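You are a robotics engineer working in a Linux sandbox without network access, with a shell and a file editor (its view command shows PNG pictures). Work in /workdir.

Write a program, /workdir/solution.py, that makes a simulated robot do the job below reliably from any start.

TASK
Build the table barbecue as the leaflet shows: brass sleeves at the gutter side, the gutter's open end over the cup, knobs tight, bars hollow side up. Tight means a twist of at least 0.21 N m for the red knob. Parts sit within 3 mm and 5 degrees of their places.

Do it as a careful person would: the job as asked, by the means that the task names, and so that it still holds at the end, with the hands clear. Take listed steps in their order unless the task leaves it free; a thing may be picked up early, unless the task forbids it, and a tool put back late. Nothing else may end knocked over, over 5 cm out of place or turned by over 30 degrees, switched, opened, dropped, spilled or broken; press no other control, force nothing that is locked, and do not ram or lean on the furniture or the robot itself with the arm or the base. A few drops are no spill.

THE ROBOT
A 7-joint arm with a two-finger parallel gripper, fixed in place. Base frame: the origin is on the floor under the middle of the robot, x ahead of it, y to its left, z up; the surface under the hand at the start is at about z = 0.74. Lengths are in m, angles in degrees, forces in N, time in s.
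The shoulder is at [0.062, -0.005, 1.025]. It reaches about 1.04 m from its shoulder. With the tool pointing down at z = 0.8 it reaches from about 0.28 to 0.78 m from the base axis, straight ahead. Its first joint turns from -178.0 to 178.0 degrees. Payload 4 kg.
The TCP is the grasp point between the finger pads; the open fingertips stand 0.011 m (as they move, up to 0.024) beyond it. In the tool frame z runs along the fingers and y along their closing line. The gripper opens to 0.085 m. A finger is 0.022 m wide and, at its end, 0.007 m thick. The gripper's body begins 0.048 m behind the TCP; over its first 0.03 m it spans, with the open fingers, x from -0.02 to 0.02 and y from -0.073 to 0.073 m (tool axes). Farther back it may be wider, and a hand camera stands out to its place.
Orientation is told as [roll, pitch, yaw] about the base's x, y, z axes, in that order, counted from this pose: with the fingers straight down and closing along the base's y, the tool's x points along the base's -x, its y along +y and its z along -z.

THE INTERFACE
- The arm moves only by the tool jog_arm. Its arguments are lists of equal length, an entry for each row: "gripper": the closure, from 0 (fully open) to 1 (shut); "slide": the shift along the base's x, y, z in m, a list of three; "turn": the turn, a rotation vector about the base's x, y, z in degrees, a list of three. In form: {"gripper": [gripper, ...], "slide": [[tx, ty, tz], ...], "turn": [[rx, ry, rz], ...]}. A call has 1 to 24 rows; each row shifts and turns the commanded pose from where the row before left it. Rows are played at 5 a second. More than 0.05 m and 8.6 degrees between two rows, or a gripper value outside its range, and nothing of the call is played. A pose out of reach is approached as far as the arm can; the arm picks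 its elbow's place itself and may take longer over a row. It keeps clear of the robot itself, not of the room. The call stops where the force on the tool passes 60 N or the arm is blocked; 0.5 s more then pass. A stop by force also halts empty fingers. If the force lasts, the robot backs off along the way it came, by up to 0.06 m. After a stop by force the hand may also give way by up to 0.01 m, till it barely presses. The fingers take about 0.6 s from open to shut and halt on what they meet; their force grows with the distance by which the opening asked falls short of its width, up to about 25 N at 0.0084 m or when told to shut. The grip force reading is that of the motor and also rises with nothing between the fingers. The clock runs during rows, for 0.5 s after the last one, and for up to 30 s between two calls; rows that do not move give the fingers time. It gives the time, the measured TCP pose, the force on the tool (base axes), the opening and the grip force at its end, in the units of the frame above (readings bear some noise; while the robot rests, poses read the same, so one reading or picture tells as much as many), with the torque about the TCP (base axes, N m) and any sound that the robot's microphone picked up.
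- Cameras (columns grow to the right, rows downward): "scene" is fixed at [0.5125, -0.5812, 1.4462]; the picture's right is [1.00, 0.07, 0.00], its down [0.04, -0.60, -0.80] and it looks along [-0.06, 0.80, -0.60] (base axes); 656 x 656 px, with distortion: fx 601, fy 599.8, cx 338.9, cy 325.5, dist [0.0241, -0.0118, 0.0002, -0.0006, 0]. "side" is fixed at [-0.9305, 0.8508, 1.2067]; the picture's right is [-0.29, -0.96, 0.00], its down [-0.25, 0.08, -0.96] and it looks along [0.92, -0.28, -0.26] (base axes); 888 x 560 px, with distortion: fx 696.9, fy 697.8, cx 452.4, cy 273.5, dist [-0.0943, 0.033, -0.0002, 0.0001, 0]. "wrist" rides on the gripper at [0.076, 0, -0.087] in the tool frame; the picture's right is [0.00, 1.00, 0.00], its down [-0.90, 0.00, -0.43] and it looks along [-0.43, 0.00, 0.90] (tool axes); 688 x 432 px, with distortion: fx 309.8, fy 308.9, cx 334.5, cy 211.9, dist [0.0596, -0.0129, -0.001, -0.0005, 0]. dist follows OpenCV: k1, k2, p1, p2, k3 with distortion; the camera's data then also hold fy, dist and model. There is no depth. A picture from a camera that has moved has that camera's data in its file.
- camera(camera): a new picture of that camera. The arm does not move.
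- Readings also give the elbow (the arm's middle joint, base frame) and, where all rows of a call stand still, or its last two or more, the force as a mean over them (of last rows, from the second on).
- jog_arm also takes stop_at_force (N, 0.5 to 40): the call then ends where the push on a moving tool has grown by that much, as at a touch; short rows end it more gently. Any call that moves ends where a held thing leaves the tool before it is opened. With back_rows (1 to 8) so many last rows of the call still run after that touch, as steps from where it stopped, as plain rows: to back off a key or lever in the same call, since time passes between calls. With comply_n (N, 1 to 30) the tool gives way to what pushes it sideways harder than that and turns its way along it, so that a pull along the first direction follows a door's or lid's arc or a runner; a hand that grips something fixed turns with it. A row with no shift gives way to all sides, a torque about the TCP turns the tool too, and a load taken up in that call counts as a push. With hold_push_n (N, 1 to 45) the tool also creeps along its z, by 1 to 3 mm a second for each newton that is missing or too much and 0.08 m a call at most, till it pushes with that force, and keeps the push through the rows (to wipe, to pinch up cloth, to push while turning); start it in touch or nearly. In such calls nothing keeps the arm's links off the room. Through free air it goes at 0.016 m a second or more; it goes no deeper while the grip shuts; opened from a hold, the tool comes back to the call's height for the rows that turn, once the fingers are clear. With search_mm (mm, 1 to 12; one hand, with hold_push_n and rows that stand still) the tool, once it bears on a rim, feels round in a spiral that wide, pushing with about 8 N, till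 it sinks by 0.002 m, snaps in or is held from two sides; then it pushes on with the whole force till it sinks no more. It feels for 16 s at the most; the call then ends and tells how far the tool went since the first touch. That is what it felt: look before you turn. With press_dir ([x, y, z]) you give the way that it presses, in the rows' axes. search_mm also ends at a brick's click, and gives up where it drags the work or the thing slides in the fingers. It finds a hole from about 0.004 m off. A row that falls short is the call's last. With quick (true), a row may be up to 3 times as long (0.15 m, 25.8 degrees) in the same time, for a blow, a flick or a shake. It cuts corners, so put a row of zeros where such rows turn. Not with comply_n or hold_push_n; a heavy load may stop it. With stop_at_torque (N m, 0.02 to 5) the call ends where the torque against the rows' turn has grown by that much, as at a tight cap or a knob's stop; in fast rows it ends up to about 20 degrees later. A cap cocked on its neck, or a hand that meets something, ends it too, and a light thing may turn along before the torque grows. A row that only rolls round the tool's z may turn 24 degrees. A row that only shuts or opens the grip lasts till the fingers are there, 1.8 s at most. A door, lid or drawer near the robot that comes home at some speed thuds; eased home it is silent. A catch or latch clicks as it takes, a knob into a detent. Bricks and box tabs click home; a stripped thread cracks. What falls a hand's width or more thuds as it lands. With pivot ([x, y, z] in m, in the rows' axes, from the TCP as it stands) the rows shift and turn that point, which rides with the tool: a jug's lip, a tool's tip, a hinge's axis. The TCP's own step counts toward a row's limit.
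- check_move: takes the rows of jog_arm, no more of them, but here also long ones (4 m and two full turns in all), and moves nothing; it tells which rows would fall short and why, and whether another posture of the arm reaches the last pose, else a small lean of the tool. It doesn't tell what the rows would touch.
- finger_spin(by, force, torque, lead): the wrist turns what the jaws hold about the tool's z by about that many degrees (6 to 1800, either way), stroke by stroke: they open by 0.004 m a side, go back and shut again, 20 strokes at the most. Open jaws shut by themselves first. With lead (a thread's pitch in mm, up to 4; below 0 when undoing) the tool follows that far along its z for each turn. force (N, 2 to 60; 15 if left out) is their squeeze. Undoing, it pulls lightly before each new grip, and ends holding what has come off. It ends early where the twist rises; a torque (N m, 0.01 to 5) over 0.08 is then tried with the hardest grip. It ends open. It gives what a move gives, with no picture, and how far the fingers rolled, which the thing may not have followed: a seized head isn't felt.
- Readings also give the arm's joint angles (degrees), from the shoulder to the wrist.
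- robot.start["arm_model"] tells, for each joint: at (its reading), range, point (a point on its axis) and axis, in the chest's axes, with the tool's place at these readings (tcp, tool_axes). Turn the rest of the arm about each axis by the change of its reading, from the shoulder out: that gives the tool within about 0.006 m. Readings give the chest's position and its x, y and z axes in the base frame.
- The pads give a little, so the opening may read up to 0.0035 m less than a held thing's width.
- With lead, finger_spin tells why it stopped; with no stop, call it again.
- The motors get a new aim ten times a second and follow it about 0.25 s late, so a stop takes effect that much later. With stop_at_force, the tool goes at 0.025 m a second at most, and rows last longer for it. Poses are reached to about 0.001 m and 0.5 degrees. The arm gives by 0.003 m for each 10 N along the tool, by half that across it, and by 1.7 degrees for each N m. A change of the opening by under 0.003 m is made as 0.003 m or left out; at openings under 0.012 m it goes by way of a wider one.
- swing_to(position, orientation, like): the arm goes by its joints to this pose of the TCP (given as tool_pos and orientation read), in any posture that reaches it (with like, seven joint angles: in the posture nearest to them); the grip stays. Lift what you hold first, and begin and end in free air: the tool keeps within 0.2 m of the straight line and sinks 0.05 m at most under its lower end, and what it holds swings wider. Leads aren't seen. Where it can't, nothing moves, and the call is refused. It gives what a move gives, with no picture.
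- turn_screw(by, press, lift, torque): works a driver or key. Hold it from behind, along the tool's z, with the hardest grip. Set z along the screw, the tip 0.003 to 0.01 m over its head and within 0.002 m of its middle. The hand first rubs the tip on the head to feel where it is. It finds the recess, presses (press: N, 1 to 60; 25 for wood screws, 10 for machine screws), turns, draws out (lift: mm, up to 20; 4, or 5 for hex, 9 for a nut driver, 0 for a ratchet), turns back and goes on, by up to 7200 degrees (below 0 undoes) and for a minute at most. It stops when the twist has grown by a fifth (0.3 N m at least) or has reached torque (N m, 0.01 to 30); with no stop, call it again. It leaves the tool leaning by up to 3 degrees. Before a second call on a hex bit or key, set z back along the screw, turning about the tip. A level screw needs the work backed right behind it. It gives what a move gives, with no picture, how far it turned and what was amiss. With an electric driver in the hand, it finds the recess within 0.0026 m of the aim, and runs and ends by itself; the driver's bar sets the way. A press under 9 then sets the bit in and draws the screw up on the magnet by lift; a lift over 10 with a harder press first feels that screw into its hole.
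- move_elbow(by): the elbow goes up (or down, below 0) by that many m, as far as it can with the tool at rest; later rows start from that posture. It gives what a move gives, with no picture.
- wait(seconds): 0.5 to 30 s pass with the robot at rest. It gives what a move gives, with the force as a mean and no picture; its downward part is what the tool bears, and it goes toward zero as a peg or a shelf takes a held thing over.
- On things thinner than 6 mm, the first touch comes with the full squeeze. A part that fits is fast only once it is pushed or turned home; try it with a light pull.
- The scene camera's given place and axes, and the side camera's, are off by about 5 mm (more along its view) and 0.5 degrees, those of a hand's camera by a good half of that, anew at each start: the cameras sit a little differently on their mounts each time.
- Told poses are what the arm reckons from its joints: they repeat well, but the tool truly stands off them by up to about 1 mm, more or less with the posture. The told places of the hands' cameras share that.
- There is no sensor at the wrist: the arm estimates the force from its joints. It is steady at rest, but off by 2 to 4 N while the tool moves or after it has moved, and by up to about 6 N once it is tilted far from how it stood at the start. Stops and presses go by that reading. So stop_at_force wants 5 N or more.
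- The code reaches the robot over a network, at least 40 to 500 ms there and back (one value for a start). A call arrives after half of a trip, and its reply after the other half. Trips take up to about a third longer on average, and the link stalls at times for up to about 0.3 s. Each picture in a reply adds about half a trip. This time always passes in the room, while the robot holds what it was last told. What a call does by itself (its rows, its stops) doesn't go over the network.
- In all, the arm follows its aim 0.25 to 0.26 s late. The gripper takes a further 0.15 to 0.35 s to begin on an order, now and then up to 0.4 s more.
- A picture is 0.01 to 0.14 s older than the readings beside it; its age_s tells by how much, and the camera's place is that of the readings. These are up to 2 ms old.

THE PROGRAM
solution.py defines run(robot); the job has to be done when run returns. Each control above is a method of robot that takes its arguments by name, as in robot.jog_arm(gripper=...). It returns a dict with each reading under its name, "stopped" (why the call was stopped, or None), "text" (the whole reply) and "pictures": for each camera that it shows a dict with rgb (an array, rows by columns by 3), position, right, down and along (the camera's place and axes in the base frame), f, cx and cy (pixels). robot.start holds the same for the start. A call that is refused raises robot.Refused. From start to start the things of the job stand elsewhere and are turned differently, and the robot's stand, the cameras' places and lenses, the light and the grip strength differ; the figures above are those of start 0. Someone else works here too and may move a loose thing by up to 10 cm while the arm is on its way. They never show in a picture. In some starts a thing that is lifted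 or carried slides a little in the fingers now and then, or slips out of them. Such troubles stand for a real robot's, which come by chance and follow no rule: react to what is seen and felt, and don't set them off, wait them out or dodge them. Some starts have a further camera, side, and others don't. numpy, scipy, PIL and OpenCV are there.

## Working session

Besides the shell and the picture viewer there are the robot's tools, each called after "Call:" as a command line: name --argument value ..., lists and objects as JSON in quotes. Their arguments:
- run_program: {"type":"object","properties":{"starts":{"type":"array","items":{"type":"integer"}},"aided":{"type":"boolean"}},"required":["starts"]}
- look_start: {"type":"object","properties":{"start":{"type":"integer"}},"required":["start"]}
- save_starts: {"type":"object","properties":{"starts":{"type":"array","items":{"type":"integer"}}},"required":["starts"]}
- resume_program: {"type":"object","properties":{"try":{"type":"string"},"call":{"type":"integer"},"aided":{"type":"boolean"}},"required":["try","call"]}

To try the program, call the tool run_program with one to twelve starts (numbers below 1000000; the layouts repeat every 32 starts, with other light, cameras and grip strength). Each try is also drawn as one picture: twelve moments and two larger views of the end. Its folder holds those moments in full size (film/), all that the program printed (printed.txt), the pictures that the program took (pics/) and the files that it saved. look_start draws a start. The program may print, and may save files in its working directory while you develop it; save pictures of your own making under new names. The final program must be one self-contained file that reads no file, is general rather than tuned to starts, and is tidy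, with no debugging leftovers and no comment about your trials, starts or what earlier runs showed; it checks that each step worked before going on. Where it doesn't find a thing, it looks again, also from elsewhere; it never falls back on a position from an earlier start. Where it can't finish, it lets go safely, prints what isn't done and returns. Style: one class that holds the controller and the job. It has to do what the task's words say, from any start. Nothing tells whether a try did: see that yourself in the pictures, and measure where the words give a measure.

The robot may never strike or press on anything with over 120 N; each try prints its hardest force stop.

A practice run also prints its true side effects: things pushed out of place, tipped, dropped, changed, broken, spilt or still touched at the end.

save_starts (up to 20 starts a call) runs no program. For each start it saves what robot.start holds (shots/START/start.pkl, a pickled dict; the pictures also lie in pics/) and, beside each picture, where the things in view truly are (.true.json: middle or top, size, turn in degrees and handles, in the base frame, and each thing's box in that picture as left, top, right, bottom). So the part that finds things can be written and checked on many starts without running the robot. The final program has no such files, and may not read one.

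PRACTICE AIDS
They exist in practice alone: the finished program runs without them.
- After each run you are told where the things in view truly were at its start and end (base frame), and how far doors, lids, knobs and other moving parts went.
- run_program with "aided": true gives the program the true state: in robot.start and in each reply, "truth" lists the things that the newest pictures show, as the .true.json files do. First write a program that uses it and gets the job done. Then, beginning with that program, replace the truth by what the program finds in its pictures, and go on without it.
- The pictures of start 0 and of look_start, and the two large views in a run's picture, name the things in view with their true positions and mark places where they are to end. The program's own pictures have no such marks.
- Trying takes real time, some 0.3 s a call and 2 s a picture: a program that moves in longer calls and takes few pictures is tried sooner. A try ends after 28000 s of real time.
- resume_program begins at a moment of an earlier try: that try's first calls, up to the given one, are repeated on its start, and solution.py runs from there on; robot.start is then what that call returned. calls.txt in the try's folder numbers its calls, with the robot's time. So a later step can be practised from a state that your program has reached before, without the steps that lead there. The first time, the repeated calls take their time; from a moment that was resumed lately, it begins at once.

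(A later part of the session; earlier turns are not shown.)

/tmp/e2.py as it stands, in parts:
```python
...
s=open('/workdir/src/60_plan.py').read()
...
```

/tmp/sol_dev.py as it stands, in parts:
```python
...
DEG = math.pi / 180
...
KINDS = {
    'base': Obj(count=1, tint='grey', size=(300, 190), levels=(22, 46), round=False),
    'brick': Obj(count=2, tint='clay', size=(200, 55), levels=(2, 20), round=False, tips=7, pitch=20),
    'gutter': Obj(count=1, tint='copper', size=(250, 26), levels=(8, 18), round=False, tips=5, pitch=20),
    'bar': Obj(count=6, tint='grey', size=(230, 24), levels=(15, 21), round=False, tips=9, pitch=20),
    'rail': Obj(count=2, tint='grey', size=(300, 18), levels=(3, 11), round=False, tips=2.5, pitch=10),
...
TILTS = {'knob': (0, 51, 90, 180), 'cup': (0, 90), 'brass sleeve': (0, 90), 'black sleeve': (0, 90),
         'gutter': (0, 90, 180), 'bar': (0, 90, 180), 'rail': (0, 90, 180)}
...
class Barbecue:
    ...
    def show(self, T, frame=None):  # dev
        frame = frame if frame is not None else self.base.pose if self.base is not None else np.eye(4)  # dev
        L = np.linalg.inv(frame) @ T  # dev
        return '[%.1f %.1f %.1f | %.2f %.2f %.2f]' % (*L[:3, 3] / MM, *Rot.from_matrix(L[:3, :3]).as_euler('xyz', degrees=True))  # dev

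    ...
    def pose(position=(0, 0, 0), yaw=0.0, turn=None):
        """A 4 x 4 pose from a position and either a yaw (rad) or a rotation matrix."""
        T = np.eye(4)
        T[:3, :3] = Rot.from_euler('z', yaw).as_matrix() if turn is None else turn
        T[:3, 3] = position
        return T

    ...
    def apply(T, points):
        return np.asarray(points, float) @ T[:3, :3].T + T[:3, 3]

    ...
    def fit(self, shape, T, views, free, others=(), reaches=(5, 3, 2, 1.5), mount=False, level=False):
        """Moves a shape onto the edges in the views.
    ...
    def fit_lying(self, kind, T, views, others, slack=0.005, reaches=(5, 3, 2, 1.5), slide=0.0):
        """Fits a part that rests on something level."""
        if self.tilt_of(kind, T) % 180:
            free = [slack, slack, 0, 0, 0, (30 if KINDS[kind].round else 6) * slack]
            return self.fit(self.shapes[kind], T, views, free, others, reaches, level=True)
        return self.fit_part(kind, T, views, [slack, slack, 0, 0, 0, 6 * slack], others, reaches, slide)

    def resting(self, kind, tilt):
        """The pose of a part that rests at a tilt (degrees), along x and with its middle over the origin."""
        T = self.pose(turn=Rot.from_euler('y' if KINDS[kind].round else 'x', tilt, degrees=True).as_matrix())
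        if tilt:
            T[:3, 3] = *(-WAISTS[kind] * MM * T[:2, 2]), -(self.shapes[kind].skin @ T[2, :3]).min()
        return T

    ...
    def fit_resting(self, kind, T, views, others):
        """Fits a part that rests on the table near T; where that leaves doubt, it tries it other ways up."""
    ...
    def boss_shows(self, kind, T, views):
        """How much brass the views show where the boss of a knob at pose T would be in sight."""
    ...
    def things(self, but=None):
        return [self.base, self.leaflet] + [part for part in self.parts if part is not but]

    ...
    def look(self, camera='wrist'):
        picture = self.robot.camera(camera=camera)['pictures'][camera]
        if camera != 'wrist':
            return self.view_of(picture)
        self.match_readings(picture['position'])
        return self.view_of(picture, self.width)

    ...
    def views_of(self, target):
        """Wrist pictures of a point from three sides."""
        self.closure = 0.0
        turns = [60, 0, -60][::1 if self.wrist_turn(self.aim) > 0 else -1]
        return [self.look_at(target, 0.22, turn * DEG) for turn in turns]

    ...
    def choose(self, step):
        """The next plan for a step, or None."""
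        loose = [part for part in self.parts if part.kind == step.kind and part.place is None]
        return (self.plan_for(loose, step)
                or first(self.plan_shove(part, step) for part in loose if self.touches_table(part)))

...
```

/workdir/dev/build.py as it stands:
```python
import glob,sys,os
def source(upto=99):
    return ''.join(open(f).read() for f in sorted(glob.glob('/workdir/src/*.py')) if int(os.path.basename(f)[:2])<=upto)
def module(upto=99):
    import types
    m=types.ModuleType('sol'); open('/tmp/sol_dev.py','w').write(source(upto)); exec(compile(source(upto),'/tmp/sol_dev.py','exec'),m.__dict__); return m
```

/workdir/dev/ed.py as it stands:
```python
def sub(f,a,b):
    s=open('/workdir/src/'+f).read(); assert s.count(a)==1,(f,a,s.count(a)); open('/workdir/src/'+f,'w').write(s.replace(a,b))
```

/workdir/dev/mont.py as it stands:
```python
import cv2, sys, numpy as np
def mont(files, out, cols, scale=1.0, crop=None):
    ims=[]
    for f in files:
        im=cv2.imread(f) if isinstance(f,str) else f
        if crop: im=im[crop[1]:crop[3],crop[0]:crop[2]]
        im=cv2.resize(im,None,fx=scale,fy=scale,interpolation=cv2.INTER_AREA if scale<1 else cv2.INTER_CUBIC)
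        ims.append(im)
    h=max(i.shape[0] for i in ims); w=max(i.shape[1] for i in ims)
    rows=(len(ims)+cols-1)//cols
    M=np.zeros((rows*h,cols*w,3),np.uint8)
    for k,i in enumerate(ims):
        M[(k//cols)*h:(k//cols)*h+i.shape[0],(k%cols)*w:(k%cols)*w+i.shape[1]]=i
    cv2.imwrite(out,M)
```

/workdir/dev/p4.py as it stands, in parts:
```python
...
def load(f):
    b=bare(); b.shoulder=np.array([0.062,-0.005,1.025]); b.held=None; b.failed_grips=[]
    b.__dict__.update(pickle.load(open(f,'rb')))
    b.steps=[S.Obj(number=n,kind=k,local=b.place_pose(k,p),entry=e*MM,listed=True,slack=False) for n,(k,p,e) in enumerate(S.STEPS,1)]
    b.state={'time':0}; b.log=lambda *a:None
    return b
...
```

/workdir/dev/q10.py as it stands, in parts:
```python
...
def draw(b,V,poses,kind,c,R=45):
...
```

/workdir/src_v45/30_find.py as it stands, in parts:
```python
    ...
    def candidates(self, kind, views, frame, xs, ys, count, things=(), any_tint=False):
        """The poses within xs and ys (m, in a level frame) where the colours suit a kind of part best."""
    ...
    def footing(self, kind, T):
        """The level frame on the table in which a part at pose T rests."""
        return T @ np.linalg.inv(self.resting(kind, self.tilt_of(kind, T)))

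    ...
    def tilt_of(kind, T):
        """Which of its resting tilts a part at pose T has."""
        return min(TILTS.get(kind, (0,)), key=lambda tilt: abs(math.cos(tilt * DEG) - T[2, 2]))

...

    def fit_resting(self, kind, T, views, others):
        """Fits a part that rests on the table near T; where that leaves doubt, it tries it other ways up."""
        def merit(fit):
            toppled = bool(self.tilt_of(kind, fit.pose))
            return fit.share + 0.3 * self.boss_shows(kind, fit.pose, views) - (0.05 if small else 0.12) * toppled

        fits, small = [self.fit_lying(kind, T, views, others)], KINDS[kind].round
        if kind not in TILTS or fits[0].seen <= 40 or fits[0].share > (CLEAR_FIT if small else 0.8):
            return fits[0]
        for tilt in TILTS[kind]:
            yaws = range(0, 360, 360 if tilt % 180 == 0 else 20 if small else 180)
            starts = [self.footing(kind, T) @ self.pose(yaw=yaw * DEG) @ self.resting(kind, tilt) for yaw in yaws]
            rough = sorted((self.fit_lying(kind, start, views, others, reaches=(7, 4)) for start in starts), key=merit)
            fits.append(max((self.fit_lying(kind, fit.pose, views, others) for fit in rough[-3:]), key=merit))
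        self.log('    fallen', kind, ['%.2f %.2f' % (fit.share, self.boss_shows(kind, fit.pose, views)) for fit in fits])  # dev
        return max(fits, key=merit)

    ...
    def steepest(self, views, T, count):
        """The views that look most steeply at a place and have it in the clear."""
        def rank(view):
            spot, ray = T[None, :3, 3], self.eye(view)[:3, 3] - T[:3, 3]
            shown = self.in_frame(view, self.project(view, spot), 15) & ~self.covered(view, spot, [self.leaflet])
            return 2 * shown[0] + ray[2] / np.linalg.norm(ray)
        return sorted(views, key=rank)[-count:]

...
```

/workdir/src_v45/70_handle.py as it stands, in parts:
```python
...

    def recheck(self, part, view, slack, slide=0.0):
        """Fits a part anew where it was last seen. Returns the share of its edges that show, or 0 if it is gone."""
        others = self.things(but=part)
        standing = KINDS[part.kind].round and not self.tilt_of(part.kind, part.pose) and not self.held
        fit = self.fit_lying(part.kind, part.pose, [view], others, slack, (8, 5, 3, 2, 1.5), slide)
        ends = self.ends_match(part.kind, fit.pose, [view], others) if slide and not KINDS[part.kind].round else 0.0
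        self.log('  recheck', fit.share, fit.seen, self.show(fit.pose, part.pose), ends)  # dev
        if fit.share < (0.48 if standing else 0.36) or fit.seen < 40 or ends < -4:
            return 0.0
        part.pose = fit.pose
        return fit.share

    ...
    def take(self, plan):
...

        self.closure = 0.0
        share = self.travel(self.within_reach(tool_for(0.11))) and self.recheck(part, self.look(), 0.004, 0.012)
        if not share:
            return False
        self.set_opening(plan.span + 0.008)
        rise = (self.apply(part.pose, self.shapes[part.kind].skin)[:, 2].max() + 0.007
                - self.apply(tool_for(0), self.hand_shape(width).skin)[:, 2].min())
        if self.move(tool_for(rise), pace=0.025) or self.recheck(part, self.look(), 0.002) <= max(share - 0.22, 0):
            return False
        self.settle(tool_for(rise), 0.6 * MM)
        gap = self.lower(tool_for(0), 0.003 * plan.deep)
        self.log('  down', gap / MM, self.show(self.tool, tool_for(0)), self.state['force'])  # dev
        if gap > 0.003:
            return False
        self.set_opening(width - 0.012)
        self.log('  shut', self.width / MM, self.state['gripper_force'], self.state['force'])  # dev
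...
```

```bash
cd /workdir; cat src/10_shapes.py src/15_models.py; for r in runs/04[3-6]_*; do grep -H -B2 "FAILED 3[0-9]\|FAILED 2[0-9]\.[0-9]* None held at None" $r/log.txt | grep recheck | cut -c1-140; done | head -60
```

```text
    # ------------------------------------------------------------------ shapes

    @staticmethod
    def pose(position=(0, 0, 0), yaw=0.0, turn=None):
        """A 4 x 4 pose from a position and either a yaw (rad) or a rotation matrix."""
        T = np.eye(4)
        T[:3, :3] = Rot.from_euler('z', yaw).as_matrix() if turn is None else turn
        T[:3, 3] = position
        return T

    @staticmethod
    def apply(T, points):
        return np.asarray(points, float) @ T[:3, :3].T + T[:3, 3]

    @staticmethod
    def yaw_of(T):
        return math.atan2(T[1, 0], T[0, 0])

    def grounded(self, T):
        """A pose, set level on the table."""
        return self.pose([*T[:2, 3], TABLE], self.yaw_of(T))

    @staticmethod
    def angle_between(A, B):
        """The angle (degrees) between the rotations of two poses."""
        return math.degrees(Rot.from_matrix(A[:3, :3] @ B[:3, :3].T).magnitude())

    @staticmethod
    def prism(axis, outline, start, end):
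        """A convex outline (mm, in the two other axes) drawn out along an axis."""
        outline = np.array(outline, float)
        ends = [np.insert(outline, axis, a, axis=1) * MM for a in (start, end)]
        edges = list(zip(*ends))
        for ring in ends:
            edges += zip(ring, np.roll(ring, 1, axis=0))
        corners = np.vstack(ends)
        planes = np.unique(ConvexHull(corners).equations.round(7), axis=0)
        return Obj(corners=corners, planes=planes, edges=edges, rod=None)

    def box(self, x0, x1, y0, y1, z0, z1):
        return self.prism(2, [(x0, y0), (x1, y0), (x1, y1), (x0, y1)], z0, z1)

    def rod(self, x, y, radius, z0, z1):
        """An upright cylinder (mm)."""
        a = np.arange(20) * math.pi / 10
        solid = self.prism(2, np.c_[x + radius * np.cos(a), y + radius * np.sin(a)], z0, z1)
        solid.edges, solid.rod = [], np.array([x, y, radius, z0, z1]) * MM
        return solid

    def shape(self, solids, rings=(), step=3.0, filler=()):
        """Samples the creases and rims of a union of solids.

        Rings (x, y, radius, z) are the rims of holes; filler solids take up room but show no edges.
        """
        rods = [s.rod for s in solids if s.rod is not None]
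        points, tangents, lines = [], [], []
        for a, b in (edge for s in solids for edge in s.edges):
            length = np.linalg.norm(b - a)
            n = max(1, round(length / (step * MM)))
            points.append(a + np.outer((np.arange(n) + 0.5) / n, b - a))
            tangents.append(np.tile((b - a) / length, (n, 1)))
        circles = [(x, y, r, z) for x, y, r, z0, z1 in rods for z in (z0, z1)]
        for x, y, r, z in circles + [np.array(ring) * MM for ring in rings]:
            n = max(16, round(2 * math.pi * r / (step * MM)))
            a = np.arange(n) * 2 * math.pi / n
            points.append(np.c_[x + r * np.cos(a), y + r * np.sin(a), np.full(n, z)])
            tangents.append(np.c_[-np.sin(a), np.cos(a), np.zeros(n)])
        lines = np.concatenate([np.full(len(p), i) for i, p in enumerate(points)])
        points, tangents = np.vstack(points), np.vstack(tangents)
        keep = self.is_crease(solids, points, tangents) | (lines > lines.max() - len(circles) - len(rings))
        solids = solids + list(filler)
        corners = np.vstack([s.corners for s in solids])
        low, high = corners.min(0), corners.max(0)
        return Obj(solids=solids, rods=rods, step=step * MM, points=points[keep], tangents=tangents[keep],
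                   lines=lines[keep], low=low, high=high, skin=np.vstack([points, corners]),
                   hull=solids if len(solids) < 3 else [self.box(*np.c_[low, high].ravel() / MM)])

    @staticmethod
    def is_crease(solids, points, tangents):
        """False for samples that lie inside the union or on a flat joint of two solids."""
        u = np.cross(tangents, [0.31, 0.57, 0.76])
        u /= np.linalg.norm(u, axis=1, keepdims=True)
        a = np.arange(24) * math.pi / 12
        around = points[:, None] + 0.3 * MM * (u[:, None] * np.cos(a)[:, None]
                                               + np.cross(tangents, u)[:, None] * np.sin(a)[:, None])
        inside = np.zeros(around.shape[:2], bool)
        for s in solids:
            inside |= (around @ s.planes[:, :3].T + s.planes[:, 3]).max(-1) < 1e-6
        count = inside.sum(1)
        return (count < 11) | ((count > 13) & (count < 22))

    @staticmethod
    def hidden(solids, points, eye):
        """True where a solid lies between a point and the eye (all in one frame)."""
        out = np.zeros(len(points), bool)
        rays = eye - points
        first = 0.3 * MM / np.linalg.norm(rays, axis=1)
        for s in solids:
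            height = points @ s.planes[:, :3].T + s.planes[:, 3] + 0.15 * MM
            slope = rays @ s.planes[:, :3].T
            slope[np.abs(slope) < 1e-12] = 1e-12
            t = -height / slope
            enter = np.maximum(np.where(slope < 0, t, 0).max(1), first)
            out |= enter < np.where(slope > 0, t, 1).min(1)
        return out

    def contour(self, shape, eye):
        """The edge samples of a shape that an eye (in the shape's frame) sees, with the rods' flanks."""
        points, tangents, lines = [shape.points], [shape.tangents], [shape.lines]
        for x, y, r, z0, z1 in shape.rods:
            way = math.atan2(eye[1] - y, eye[0] - x)
            far = math.hypot(eye[0] - x, eye[1] - y)
            if far > 1.2 * r:
                z = np.arange(z0 + shape.step / 2, z1, shape.step)
                for a in (way - math.acos(r / far), way + math.acos(r / far)):
                    points.append(np.c_[np.full((len(z), 2), (x + r * math.cos(a), y + r * math.sin(a))), z])
                    tangents.append(np.tile(UP, (len(z), 1)))
                    lines.append(np.full(len(z), -1))
        points, tangents, lines = np.vstack(points), np.vstack(tangents), np.concatenate(lines)
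        seen = ~self.hidden(shape.solids, points, eye)
        return points[seen], tangents[seen], lines[seen]

    def clearance(self, shape, T, things, table=True):
        """About the least distance (m, 0.02 at most) from a shape at pose T to the table and to things."""
        least = min(0.02, self.apply(T, shape.skin)[:, 2].min() - TABLE) if table else 0.02
        for thing in things:
            other, between = self.shapes[thing.kind], np.linalg.inv(thing.pose) @ T
            for points, body in ((self.apply(between, shape.skin), other),
                                 (self.apply(np.linalg.inv(between), other.skin), shape)):
                points = points[((points > body.low - 0.02) & (points < body.high + 0.02)).all(1)]
                if not len(points):
                    break
                for s in body.solids:
                    least = min(least, (points @ s.planes[:, :3].T + s.planes[:, 3]).max(1).min())
        return least

    def make_shapes(self):
        """The parts and the base in mm: x runs along a thing, z up from its foot."""
        box, rod, prism = self.box, self.rod, self.prism
        base = [box(-149.8, 149.8, -94.8, 94.8, 20, 25), box(107.4, 156.6, -142.5, -97, 9, 15.5),
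                box(107.4, 156.6, -145, -95, 5, 9)]
        rail, bar, gutter = [], [], [box(-125, 125, -10, 10, 6, 8.5), box(-125, -122.5, -10, 10, 6, 20)]
        for s in (-1, 1):
            base += [box(-149.8, 149.8, 92 * s, 94.8 * s, 25, 47.8), box(147 * s, 149.8 * s, -94.8, 94.8, 25, 47.8),
                     box(-101.5, 101.5, 7.4 * s, 11.2 * s, 25, 29.5), box(-101.5, 101.5, 69.5 * s, 73.3 * s, 25, 29.5),
                     box(65.2 * s, 74.8 * s, -134.8, -94.8, 40.5, 48), box(65.2 * s, 74.8 * s, -132, -100, 48, 55),
                     box(65.2 * s, 74.8 * s, -132, -130, 55, 60.5), box(65.2 * s, 74.8 * s, -102, -100, 55, 60.5)]
            bar += [prism(0, [(0, 5.3), (12 * s, 17.2), (9.5 * s, 18.1), (0, 9)], -115, 115),
                    prism(0, [(12 * s, 17.2), (12 * s, 22), (9.5 * s, 22), (9.5 * s, 18.1)], -115, 115)]
            gutter += [box(-125, 125, 10 * s, 12.9 * s, 6, 20), box(77 * s, 80 * s, -11, 11, 0, 6)]
            rail += [prism(1, [(100 * s, 0), (150 * s, 0), (150 * s, 16), (109 * s, 16), (100 * s, 7)], -9, 9)]
            for t in (-1, 1):
                base += [box(123 * s, 147 * s, 68 * t, 92 * t, 25, 50), rod(135 * s, 80 * t, 3.8, 50, 103 + 5 * t),
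                         box(101.5 * s, 105.3 * s, 7.4 * t, 73.3 * t, 25, 29.5)]
                bar += [prism(0, [(0, 0), (11.8 * s, 0), (11.8 * s, 17), (0, 5.3)], 92.8 * t, 96.6 * t)]
        rail += [prism(1, [(x, 0), (x + 40, 0), (x + 40, 7), (x + 31, 16), (x + 9, 16), (x, 7)], -9, 9)
                 for x in range(-100, 100, 40)]
        angle, radius = np.arange(48) * math.pi / 24 + RIDGE / 2, np.tile([14.1, 13.0, 12.85, 13.0], 12)
        knob = prism(2, np.c_[radius * np.cos(angle), radius * np.sin(angle)], 7, 21.7)
        knob.edges, knob.planes = knob.edges[:48:4] + knob.edges[48:], rod(0, 0, 12.55, 7, 21.7).planes
        self.shapes = {
            'base': self.shape(base, [(131.6, -120, 18.8, 15.5)], 4.0,
                               [box(152 * s, 178 * s, -42, 42, 31, 45) for s in (-1, 1)]),
            'leaflet': self.shape([prism(0, [(0, 1), (139, 263), (139.5, 262.7), (0.5, 0.7)], -210, 210)], step=8.0,
                                  filler=[prism(0, [(3, 1), (139, 255), (200, 1)], -208, 208)]),
            'brick': self.shape([box(-100, 100, -27.3, 27.3, 0.5, 21.6)]),
            'cup': self.shape([rod(0, 0, 17.5, 1, 34)], [(0, 0, 15.8, 34)], 2.0),
            'gutter': self.shape(gutter),
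            'brass sleeve': self.shape([rod(0, 0, 10.45, 0, 22)], [(0, 0, 4.4, 22)], 1.5),
            'black sleeve': self.shape([rod(0, 0, 10.45, 0, 32)], [(0, 0, 4.4, 32)], 1.5),
            'rail': self.shape(rail, [(x, 0, 4.65, 16) for x in (-135, 135)]),
            'knob': self.shape([knob, rod(0, 0, 8.7, 0, 7)], [(0, 0, 4.2, 0)], 2.0),
            'bar': self.shape(bar)}

    @staticmethod
    def tip_length(width):
        """How far the fingertips stand beyond the TCP at an opening."""
        return math.sqrt(0.057 ** 2 - (width / 2 - 0.0057) ** 2) - 0.0329

    def hand_shape(self, width):
        """The hand at an opening, in the tool frame; its cover is what it hides from its own camera."""
        key = round(width / MM)
        if key not in self.hands:
            w, tip = key / 2, self.tip_length(key * MM) / MM
            links = [(11, [(w, tip), (w + 7.5, tip), (w + 16, tip - 36), (w, tip - 39)]),
                     (14, [(w + 3, tip - 38), (w + 19, tip - 32), (w + 44, tip - 58), (w + 3, tip - 62)]),
                     (20, [(w + 3, tip - 50), (w + 18, tip - 50), (22, -100), (7, -100)]),
                     (10, [(w + 28, tip - 48), (w + 42, tip - 50), (80, -100), (30, -100)])]
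            solids = [self.prism(0, np.array(outline) * (s, 1), -half, half)
                      for half, outline in links for s in (-1, 1)]
            solids.append(self.box(-20, 20, -40, 40, -100, -53))
            body = [self.rod(0, 0, 43, -250, -85), self.box(55, 108, -20, 20, -125, -72),
                    self.box(-62, -38, -20, 20, -120, -78), self.box(40, 88, -48, 48, -175, -125)]
            self.hands[key] = self.shape(solids + body, step=5.0)
            self.hands[key].cover = solids
        return self.hands[key]

runs/045_start135/log.txt- 413.0   recheck 0.835 85 [-0.9 -1.3 0.0 | -0.00 -0.00 0.00] 0.000
runs/045_start135/log.txt- 416.2   recheck 0.056 114 [0.4 0.8 -0.0 | -0.00 0.00 0.00] 0.000
runs/045_start141/log.txt-1725.1   recheck 0.546 149 [0.0 -0.4 1.4 | -2.28 0.00 0.00] 0.000
runs/045_start141/log.txt-1729.1   recheck 0.321 138 [0.0 -0.4 0.4 | -1.22 0.00 0.00] 0.000
runs/045_start146/log.txt- 652.8   recheck 0.865 74 [-0.4 -1.1 -0.0 | 0.00 0.00 -0.00] 0.000
runs/045_start146/log.txt- 655.7   recheck 0.626 90 [-0.6 0.7 0.0 | -0.00 -0.00 -0.00] 0.000
runs/046_start160/log.txt- 313.5   recheck 0.806 75 [1.2 -0.6 0.0 | 0.00 -0.00 0.00] 0.000
runs/046_start160/log.txt- 316.8   recheck 0.078 126 [-0.3 -0.2 -0.0 | 0.00 0.00 -0.00] 0.000
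runs/046_start173/log.txt- 255.4   recheck 0.368 150 [-0.0 -4.0 0.3 | 0.13 -0.00 -0.00] 0.000
runs/046_start173/log.txt- 258.6   recheck 0.346 138 [0.0 1.0 0.2 | 2.45 0.00 -0.00] 0.000
runs/046_start173/log.txt- 322.1   recheck 0.472 150 [0.0 0.1 -2.4 | 0.55 -0.00 -0.00] 0.000
runs/046_start173/log.txt- 325.3   recheck 0.343 135 [0.0 0.8 -0.5 | 3.02 0.00 -0.00] 0.000
runs/046_start173/log.txt- 399.7   recheck 0.496 150 [0.0 -0.5 0.8 | 1.26 0.00 -0.00] 0.000
runs/046_start173/log.txt- 402.9   recheck 0.338 138 [0.0 0.8 0.8 | 0.29 0.00 -0.00] 0.000
runs/046_start176/log.txt- 487.1   recheck 0.524 150 [0.0 -1.1 1.1 | -1.00 0.00 0.00] 0.000
runs/046_start176/log.txt- 490.9   recheck 0.342 138 [0.0 -0.7 0.3 | -1.37 0.00 0.00] 0.000
runs/046_start186/log.txt- 231.1   recheck 0.467 134 [-0.0 -0.5 1.0 | 0.56 0.00 0.00] 0.000
runs/046_start186/log.txt- 234.0   recheck 0.294 108 [0.0 0.1 1.1 | 1.53 0.00 0.00] 0.000
runs/046_start186/log.txt- 269.4   recheck 0.429 135 [0.0 -0.6 0.9 | -0.83 0.00 0.00] 0.000
runs/046_start186/log.txt- 272.7   recheck 0.323 108 [0.0 -0.2 0.5 | 2.22 -0.00 0.00] 0.000
runs/046_start186/log.txt- 348.0   recheck 0.494 149 [0.0 -0.7 0.7 | -2.49 0.00 0.00] 0.000
runs/046_start186/log.txt- 351.4   recheck 0.333 138 [0.0 -0.3 0.5 | 0.08 0.00 -0.00] 0.000
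runs/046_start186/log.txt- 721.9   recheck 0.478 150 [0.0 0.0 1.2 | -0.27 0.00 0.00] 0.000
runs/046_start186/log.txt- 725.2   recheck 0.328 138 [0.0 -0.7 0.4 | -1.56 0.00 0.00] 0.000
runs/046_start186/log.txt- 753.7   recheck 0.487 76 [-2.7 -0.0 0.0 | 0.00 0.00 0.00] 0.000
runs/046_start186/log.txt- 757.3   recheck 0.380 70 [0.9 0.0 0.0 | 0.00 0.00 0.00] 0.000
```

```bash
cd /workdir; ls runs/046_start186/*.pkl; ls runs/046_start186/pics | awk -F_ '$1>=210 && $1<=236' | grep png | tr '\n' ' '; cat dev/q10.py | head -40; cat dev/vis.py | head -40
```

```text
runs/046_start186/drop11_0.pkl
runs/046_start186/drop7_0.pkl
runs/046_start186/state10.pkl
runs/046_start186/state6.pkl
213_scene.png 214_wrist.png 216_wrist.png 218_wrist.png 220_wrist.png 223_wrist.png 225_wrist.png 227_wrist.png 229_wrist.png 231_wrist.png 233_wrist.png 236_wrist.png from q7 import *
def draw(b,V,poses,kind,c,R=45):
    rows=[]
    for T in poses:
        row=[]
        for v in V:
            u,w=b.project(v,b.apply(b.base.pose,[c]))[0].astype(int); k=4
            im=cv2.resize(np.clip(v.rgb[w-R:w+R,u-R:u+R],0,255).astype(np.uint8),None,fx=k,fy=k,interpolation=cv2.INTER_CUBIC)
            if T is not None:
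                e=b.match_edges(b.visible_edges(v,b.shapes[kind],T,b.things()),1.5)
                for p,h in zip(e.uv,e.weight*(np.abs(e.offset)<1)): cv2.circle(im,tuple(((p-(u-R,w-R)+0.5)*k).astype(int).tolist()),1,(0,255,0) if h>0.5 else (0,0,255),-1)
            row.append(im)
        rows.append(np.hstack(row))
    Image.fromarray(np.vstack(rows)).save('/tmp/a.png')
if __name__=='__main__':
    b=load('/workdir/runs/045_start146/state12.pkl')
    V=views_of(b,'045_start146',(663,665,667))
    F=[]
    for x in np.arange(-.205,-.18,.005):
        for y in np.arange(-.015,.011,.005):
            F.append(b.fit_lying('knob',b.base.pose@b.pose([x,y,0])@b.resting('knob',180),V,b.things()))
    F.sort(key=lambda f:-f.share)
    for f in F[:4]: print(f.share,f.seen,b.show(f.pose),b.boss_shows('knob',f.pose,V))
    f=b.fit_resting('knob',b.base.pose@b.pose([-.194,-.006,0]),V,b.things()); print(f.share,b.show(f.pose))
    draw(b,V,[None,F[0].pose,f.pose],'knob',[-.194,-.003,.014])
import sys; sys.path.insert(0,'/workdir/dev')
from geo import *
from mont import mont
import build
S=build.module(); MM=1e-3; DEG=np.pi/180
def bare():
    b=S.Barbecue.__new__(S.Barbecue); b.hands={}; b.wood={}; b.base=b.leaflet=b.table=None; b.parts=[]; b.log=lambda *w: print(*['%.2f'%x if isinstance(x,(float,np.floating)) else x for x in w]); b.mount_error=np.eye(4)
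    c,s=0.90255,0.43058
    b.mount=b.pose([0.0756,0.0005,-0.0865],turn=np.array([[0,1,0],[-c,0,-s],[-s,0,c]]).T)
    b.make_shapes(); return b
def wv(b,path,width=0.085): 
    v=b.view_of(load(path),width if 'wrist' in path else None); v.path=path; return v
def draw(b,v,items,scale=2,crop=None,others=(),rot=True):
    im=cv2.resize(cv2.imread(v.path),None,fx=scale,fy=scale,interpolation=cv2.INTER_CUBIC)
    im=(255*(im/255.)**0.8).astype(np.uint8)
    for shape,T in items:
        e=b.match_edges(b.visible_edges(v,shape,T,others),1.5)
        for uv,w,o in zip(e.uv,e.weight,e.offset):
            col=(0,255,0) if w>0.3 and abs(o)<1 else (255,0,255)
            cv2.circle(im,tuple(np.round(((uv+.5)*scale-.5)*16).astype(int).tolist()),14,col,-1,cv2.LINE_AA,4)
    if crop is not None: im=im[int(crop[1]*scale):int(crop[3]*scale),int(crop[0]*scale):int(crop[2]*scale)]
    return cv2.rotate(im,cv2.ROTATE_180) if rot and v.tool is not None else im
def lines_report(b,shape,T,views,reach=3,others=(),minn=8):
    acc={}
    for v in views:
        e=b.match_edges(b.visible_edges(v,shape,T,others),reach)
        if not len(e.uv): continue
        sl=b.edge_slopes(e,b.apply(T,e.local))@T[:3,:3]
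        for i in np.unique(e.lines):
            k=(e.lines==i)&(e.weight>0.3)
            if k.any(): acc.setdefault(i,[]).append((sl[k],e.offset[k],e.weight[k]))
    for i,L in sorted(acc.items()):
        if i<0: continue
        J,r,w=[np.concatenate(x) for x in zip(*L)]
        if len(r)<minn: continue
        p=shape.points[shape.lines==i]; t=shape.tangents[shape.lines==i]; J=J*MM
        ring=np.abs(t@t[0]).min()<0.9
        x=np.zeros(3)
        for it in range(10):
            ww=w/(1+((r-J@x)/0.6)**2); x=np.linalg.solve(J.T@(J*ww[:,None])+np.eye(3)*0.5,J.T@(ww*r))
```

```bash
cd /workdir/dev; cat > q20.py <<'E'
from q10 import *
b=load('/workdir/runs/046_start186/state10.pkl')
b.parts=[p for p in b.parts if p.kind!='knob' or np.linalg.norm(b.apply(np.linalg.inv(b.base.pose),p.pose[:3,3])[:2]-[-.1,-.26])>0.04]
V=views_of(b,'046_start186',(216,218,220))
b.log=lambda *a:print(*a)
T0=b.base.pose@b.pose([-.100,-.249,0],3.6*DEG)@b.resting('knob',90)
g=b.fit_lying('knob',T0,V,b.things()); print(g.share,b.show(g.pose),b.boss_shows('knob',g.pose,V))
for y in range(0,360,20):
    f=b.fit_lying('knob',b.base.pose@b.pose([-.101,-.249,0],y*DEG)@b.resting('knob',90),V,b.things(),reaches=(7,4)); h=b.fit_lying('knob',f.pose,V,b.things())
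    print(y,'%.2f %.2f'%(f.share,b.boss_shows('knob',f.pose,V)),'%.2f %.2f'%(h.share,b.boss_shows('knob',h.pose,V)),b.show(h.pose))
f=b.fit_resting('knob',b.base.pose@b.pose([-.101,-.249,0]),V,b.things()); print(f.share,b.show(f.pose))
draw(b,V,[None,g.pose,f.pose],'knob',[-.1,-.249,.014])
E
python q20.py
```

```text
0.46916999451497093 [-114.1 -248.8 13.6 | 3.13 90.00 0.00] 0.7459013
0 0.45 0.75 0.47 0.75 [-114.1 -248.8 13.6 | 3.26 90.00 0.00]
20 0.32 0.66 0.47 0.75 [-114.1 -248.8 13.6 | 2.95 90.00 0.00]
40 0.18 0.30 0.17 0.30 [-109.9 -259.5 13.6 | -44.45 90.00 0.00]
60 0.19 0.14 0.18 0.20 [-109.7 -260.6 13.6 | -49.04 90.00 0.00]
80 0.34 0.01 0.37 0.01 [-104.6 -262.4 13.6 | -85.71 90.00 0.00]
100 0.33 0.00 0.35 0.01 [-104.4 -262.4 13.6 | -85.75 90.00 0.00]
120 0.18 0.01 0.18 0.01 [-94.7 -261.1 13.6 | -121.62 90.00 0.00]
140 0.29 0.02 0.28 0.02 [-90.2 -256.5 13.6 | -151.04 90.00 0.00]
160 0.30 0.03 0.37 0.03 [-85.7 -250.6 13.6 | -176.22 90.00 0.00]
180 0.36 0.03 0.38 0.03 [-85.7 -250.4 13.6 | -176.60 90.00 0.00]
200 0.24 0.02 0.25 0.03 [-87.5 -246.7 13.6 | 169.60 90.00 0.00]
220 0.13 0.02 0.25 0.02 [-89.1 -245.4 13.6 | 158.51 90.00 0.00]
240 0.18 0.02 0.19 0.02 [-90.8 -238.9 13.6 | 131.29 90.00 0.00]
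260 0.30 0.02 0.35 0.02 [-102.9 -234.4 13.6 | 91.47 90.00 0.00]
280 0.32 0.02 0.34 0.02 [-103.2 -234.6 13.6 | 90.96 90.00 0.00]
300 0.19 0.07 0.18 0.07 [-108.9 -236.4 13.6 | 61.12 90.00 0.00]
320 0.20 0.21 0.22 0.23 [-114.6 -242.7 13.6 | 29.76 90.00 0.00]
340 0.42 0.72 0.47 0.75 [-114.1 -248.7 13.6 | 3.39 90.00 0.00]
    fallen knob ['0.35 0.00', '0.34 0.00', '0.34 0.17', '0.47 0.75', '0.28 0.12']
0.47404367801056235 [-114.1 -248.7 13.6 | 3.39 90.00 0.00]<sys>:0: UserWarning: Gimbal lock detected. Setting third angle to zero since it is not possible to uniquely determine all angles.
```

View /tmp/a.png

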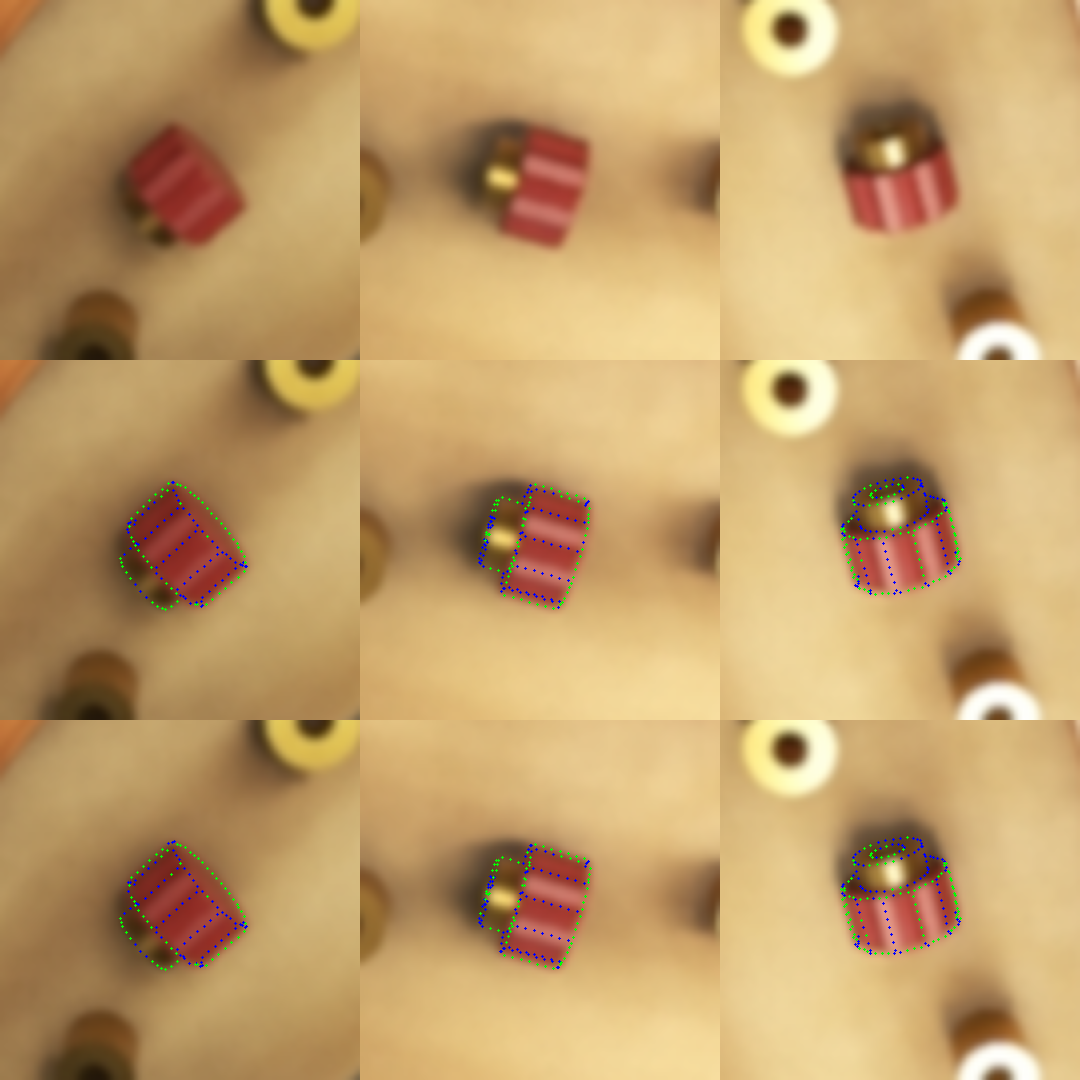

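```bash
cd /workdir/dev; cat > e50.py <<'E'
from ed import sub
sub('30_find.py' if 'def fit_resting' in open('../src/30_find.py').read() else '50_survey.py', '''        for tilt in TILTS[kind]:
            yaws = range(0, 360, 360 if tilt % 180 == 0 else 20 if small else 180)
            starts = [self.footing(kind, T) @ self.pose(yaw=yaw * DEG) @ self.resting(kind, tilt) for yaw in yaws]
            rough = sorted((self.fit_lying(kind, start, views, others, reaches=(7, 4)) for start in starts), key=merit)
            fits.append(max((self.fit_lying(kind, fit.pose, views, others) for fit in rough[-3:]), key=merit))
''','''        for _ in range(1 + (kind == 'knob')):
            for tilt in TILTS[kind]:
                yaws = range(0, 360, 360 if tilt % 180 == 0 else 20 if small else 180)
                starts = [self.footing(kind, T) @ self.pose(yaw=yaw * DEG) @ self.resting(kind, tilt) for yaw in yaws]
                rough = sorted((self.fit_lying(kind, P, views, others, reaches=(7, 4)) for P in starts), key=merit)
                fits.append(max((self.fit_lying(kind, fit.pose, views, others) for fit in rough[-3:]), key=merit))
            T = max(fits, key=merit).pose
''')
sub('70_handle.py','''    def recheck(self, part, view, slack, slide=0.0):
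        """Fits a part anew where it was last seen. Returns the share of its edges that show, or 0 if it is gone."""
        others = self.things(but=part)
        standing = KINDS[part.kind].round and not self.tilt_of(part.kind, part.pose) and not self.held
''','''    def recheck(self, part, view, slack, slide=0.0, before=0.0):
        """Fits a part anew where it was last seen. Returns the share of its edges that show, or 0 if it is gone.

        The share must not fall far under the one it had before, save for a toppled knob, which shows few edges.
        """
        others, toppled = self.things(but=part), self.tilt_of(part.kind, part.pose)
        least = max(0.48 if KINDS[part.kind].round and not toppled and not self.held else 0.36, before - 0.22)
''')
sub('70_handle.py','''        if fit.share < (0.48 if standing else 0.36) or fit.seen < 40 or ends < -4:''','''        if fit.share < (0.25 if part.kind == 'knob' and toppled else least) or fit.seen < 40 or ends < -4:''')
sub('70_handle.py','''self.recheck(part, self.look(), 0.002) <= max(share - 0.22, 0):''','''not self.recheck(part, self.look(), 0.002, before=share):''')
E
python e50.py; cat > q21.py <<'E'
from q10 import *
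import warnings; warnings.simplefilter('ignore')
b=load('/workdir/runs/046_start186/state10.pkl')
b.parts=[p for p in b.parts if p.kind!='knob' or np.linalg.norm(b.apply(np.linalg.inv(b.base.pose),p.pose[:3,3])[:2]-[-.1,-.26])>0.04]
b.log=lambda *a:print(*a)
for ns in ((216,218,220),(223,225,227,229,231,233)):
  V=views_of(b,'046_start186',ns)
  for g in b.candidates('knob',V,b.base.pose,(-.15,-.05),(-.3,-.2),1,b.things()):
    print('guess',b.show(g.pose)); t=time.time()
    f=b.fit_resting('knob',g.pose,b.steepest(V,g.pose,3),b.things()); print(f.share,b.show(f.pose),time.time()-t)
E
python q21.py
cat > q22.py <<'E'
from p4 import *
import glob,warnings; warnings.simplefilter('ignore')
for n in (160,168,170,173,183,186):
    fs=sorted(glob.glob('/workdir/runs/046_start%d/state*.pkl'%n),key=lambda f:int(f.split('state')[-1][:-4]))
    b=load(fs[-1])
    for p in list(b.parts):
        L=np.linalg.inv(b.base.pose)@p.pose
        if 'sleeve' in p.kind and not p.place and abs(L[0,3])<0.22 and L[1,3]>-0.16:
            step=[s for s in b.steps if s.kind==p.kind][0]; keep=b.parts
            b.parts=[q for q in keep if q is p or q.kind!=p.kind]
            out=[]; t=time.time()
            print(n,fs[-1][-11:],p.kind,b.show(p.pose),end=' -> ')
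            for i in range(4):
                q=b.choose(step)
                if not q: out.append('NONE'); break
                if q.grip is None: q.part.pose=q.end; out.append('push' if q.width else 'drag')
                elif q.step.listed: out.append('put'); break
                else: q.part.pose=b.base.pose@q.goal; out.append('move')
            print(out,'%.0fs'%(time.time()-t),flush=True); b.parts=keep
E
timeout 500 python q22.py
```

```text
guess [-104.0 -249.0 0.0 | 0.00 0.00 -0.00]
    fallen knob ['0.32 0.00', '0.35 0.00', '0.35 0.01', '0.47 0.75', '0.27 0.40', '0.34 0.00', '0.35 0.17', '0.47 0.75', '0.29 0.10']
0.472711086197541 [-114.1 -248.7 13.6 | 3.63 90.00 0.00] 4.180898189544678
guess [-106.5 -249.0 0.0 | 0.00 0.00 -0.00]
    fallen knob ['0.39 0.00', '0.38 0.00', '0.44 0.00', '0.38 0.01', '0.30 0.20', '0.39 0.00', '0.44 0.00', '0.46 0.53', '0.30 0.17']
0.4624626025930755 [-114.4 -248.9 13.6 | 3.86 90.00 0.00] 3.344738006591797
160 state12.pkl brass sleeve [-171.0 -74.7 -0.0 | 0.00 -0.00 45.38] -> ['drag', 'put'] 14s
168 state12.pkl black sleeve [-209.9 54.3 0.0 | 0.00 -0.00 84.48] -> ['move', 'put'] 2s
173 state12.pkl brass sleeve [-176.2 -79.5 0.0 | 0.00 -0.00 -0.00] -> ['put'] 2s
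```

```bash
cd /workdir; python dev/final.py -l -w; python -c "import solution; print('ok')"; grep -n "dev\b\|self.log\|trace\|truth\|open(" solution.py; cp -r src src_v47
```

```text
unused attrs {None}
1967 lines 0 long
ok
```

```bash
cd /workdir; grep -n -A22 "def straighten" solution.py; tail -30 solution.py
```

```text
806:    def straighten(self):
807-        """Brings a twisted arm into its plain posture, with the elbow up; it does so high over the table."""
808-        joints = self.state['joint angles']
809-        if joints[1] > 0 and abs(joints[2]) < 50 and abs(joints[4]) < 80 and joints[5] > 0:
810-            return
811-        self.rise(max(TABLE + 0.33 - self.tool[2, 3], 0.0))
812-        bearing, wrists = self.bearing(self.tool[:3, 3]), (float(np.clip(joints[6], -120, 120)), 0.0)
813-        for out, height, wrist in itertools.product((0.4, 0.55), (0.33, 0.45), wrists):
814-            position = [*(self.shoulder[:2] + out * np.array([math.cos(bearing), math.sin(bearing)])), TABLE + height]
815-            yaw = wrap(bearing - math.pi + wrist * DEG) / DEG
816-            try:
817-                self.note(self.robot.swing_to(position=position, orientation=[0, 0, yaw],
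818-                                              like=[bearing / DEG, 20, 0, 85, 0, 75, wrist]))
819-            except self.robot.Refused:
820-                continue
821-            self.aim = self.tool.copy()
822-            return
823-
824-    def detour(self, goal, pace):
825-        """Poses that bring the held part from the table to a goal over the base, or None.
826-
827-        A small part goes round the tray, where it would be lost; a long one comes in from the end, lined up.
828-        """
            self.final_check()
            if not self.open_steps():
                return

    def withdraw(self):
        """Puts down what it holds, and takes the hand clear."""
        if self.holding():
            self.put_aside()
        if self.held:
            self.let_go()
        self.closure = 0.0
        self.rise(max(TABLE + 0.28 - self.tool[2, 3], 0.0))

    def run(self):
        for stage in (self.build, self.withdraw):
            try:
                stage()
            except (self.robot.Refused, ValueError) as error:
                print('The work was broken off:', error)
        if self.base is None:
            print('Not done: the base of the barbecue was not found.')
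        for step in self.open_steps() if self.base else []:
            print('Not done: step %d, the %s is not in its place.' % (step.number, step.kind))
        for step in self.steps:
            if step.slack:
                print('Not done: step %d, the knob could not be proved tight.' % step.number)


def run(robot):
    Barbecue(robot).run()
```

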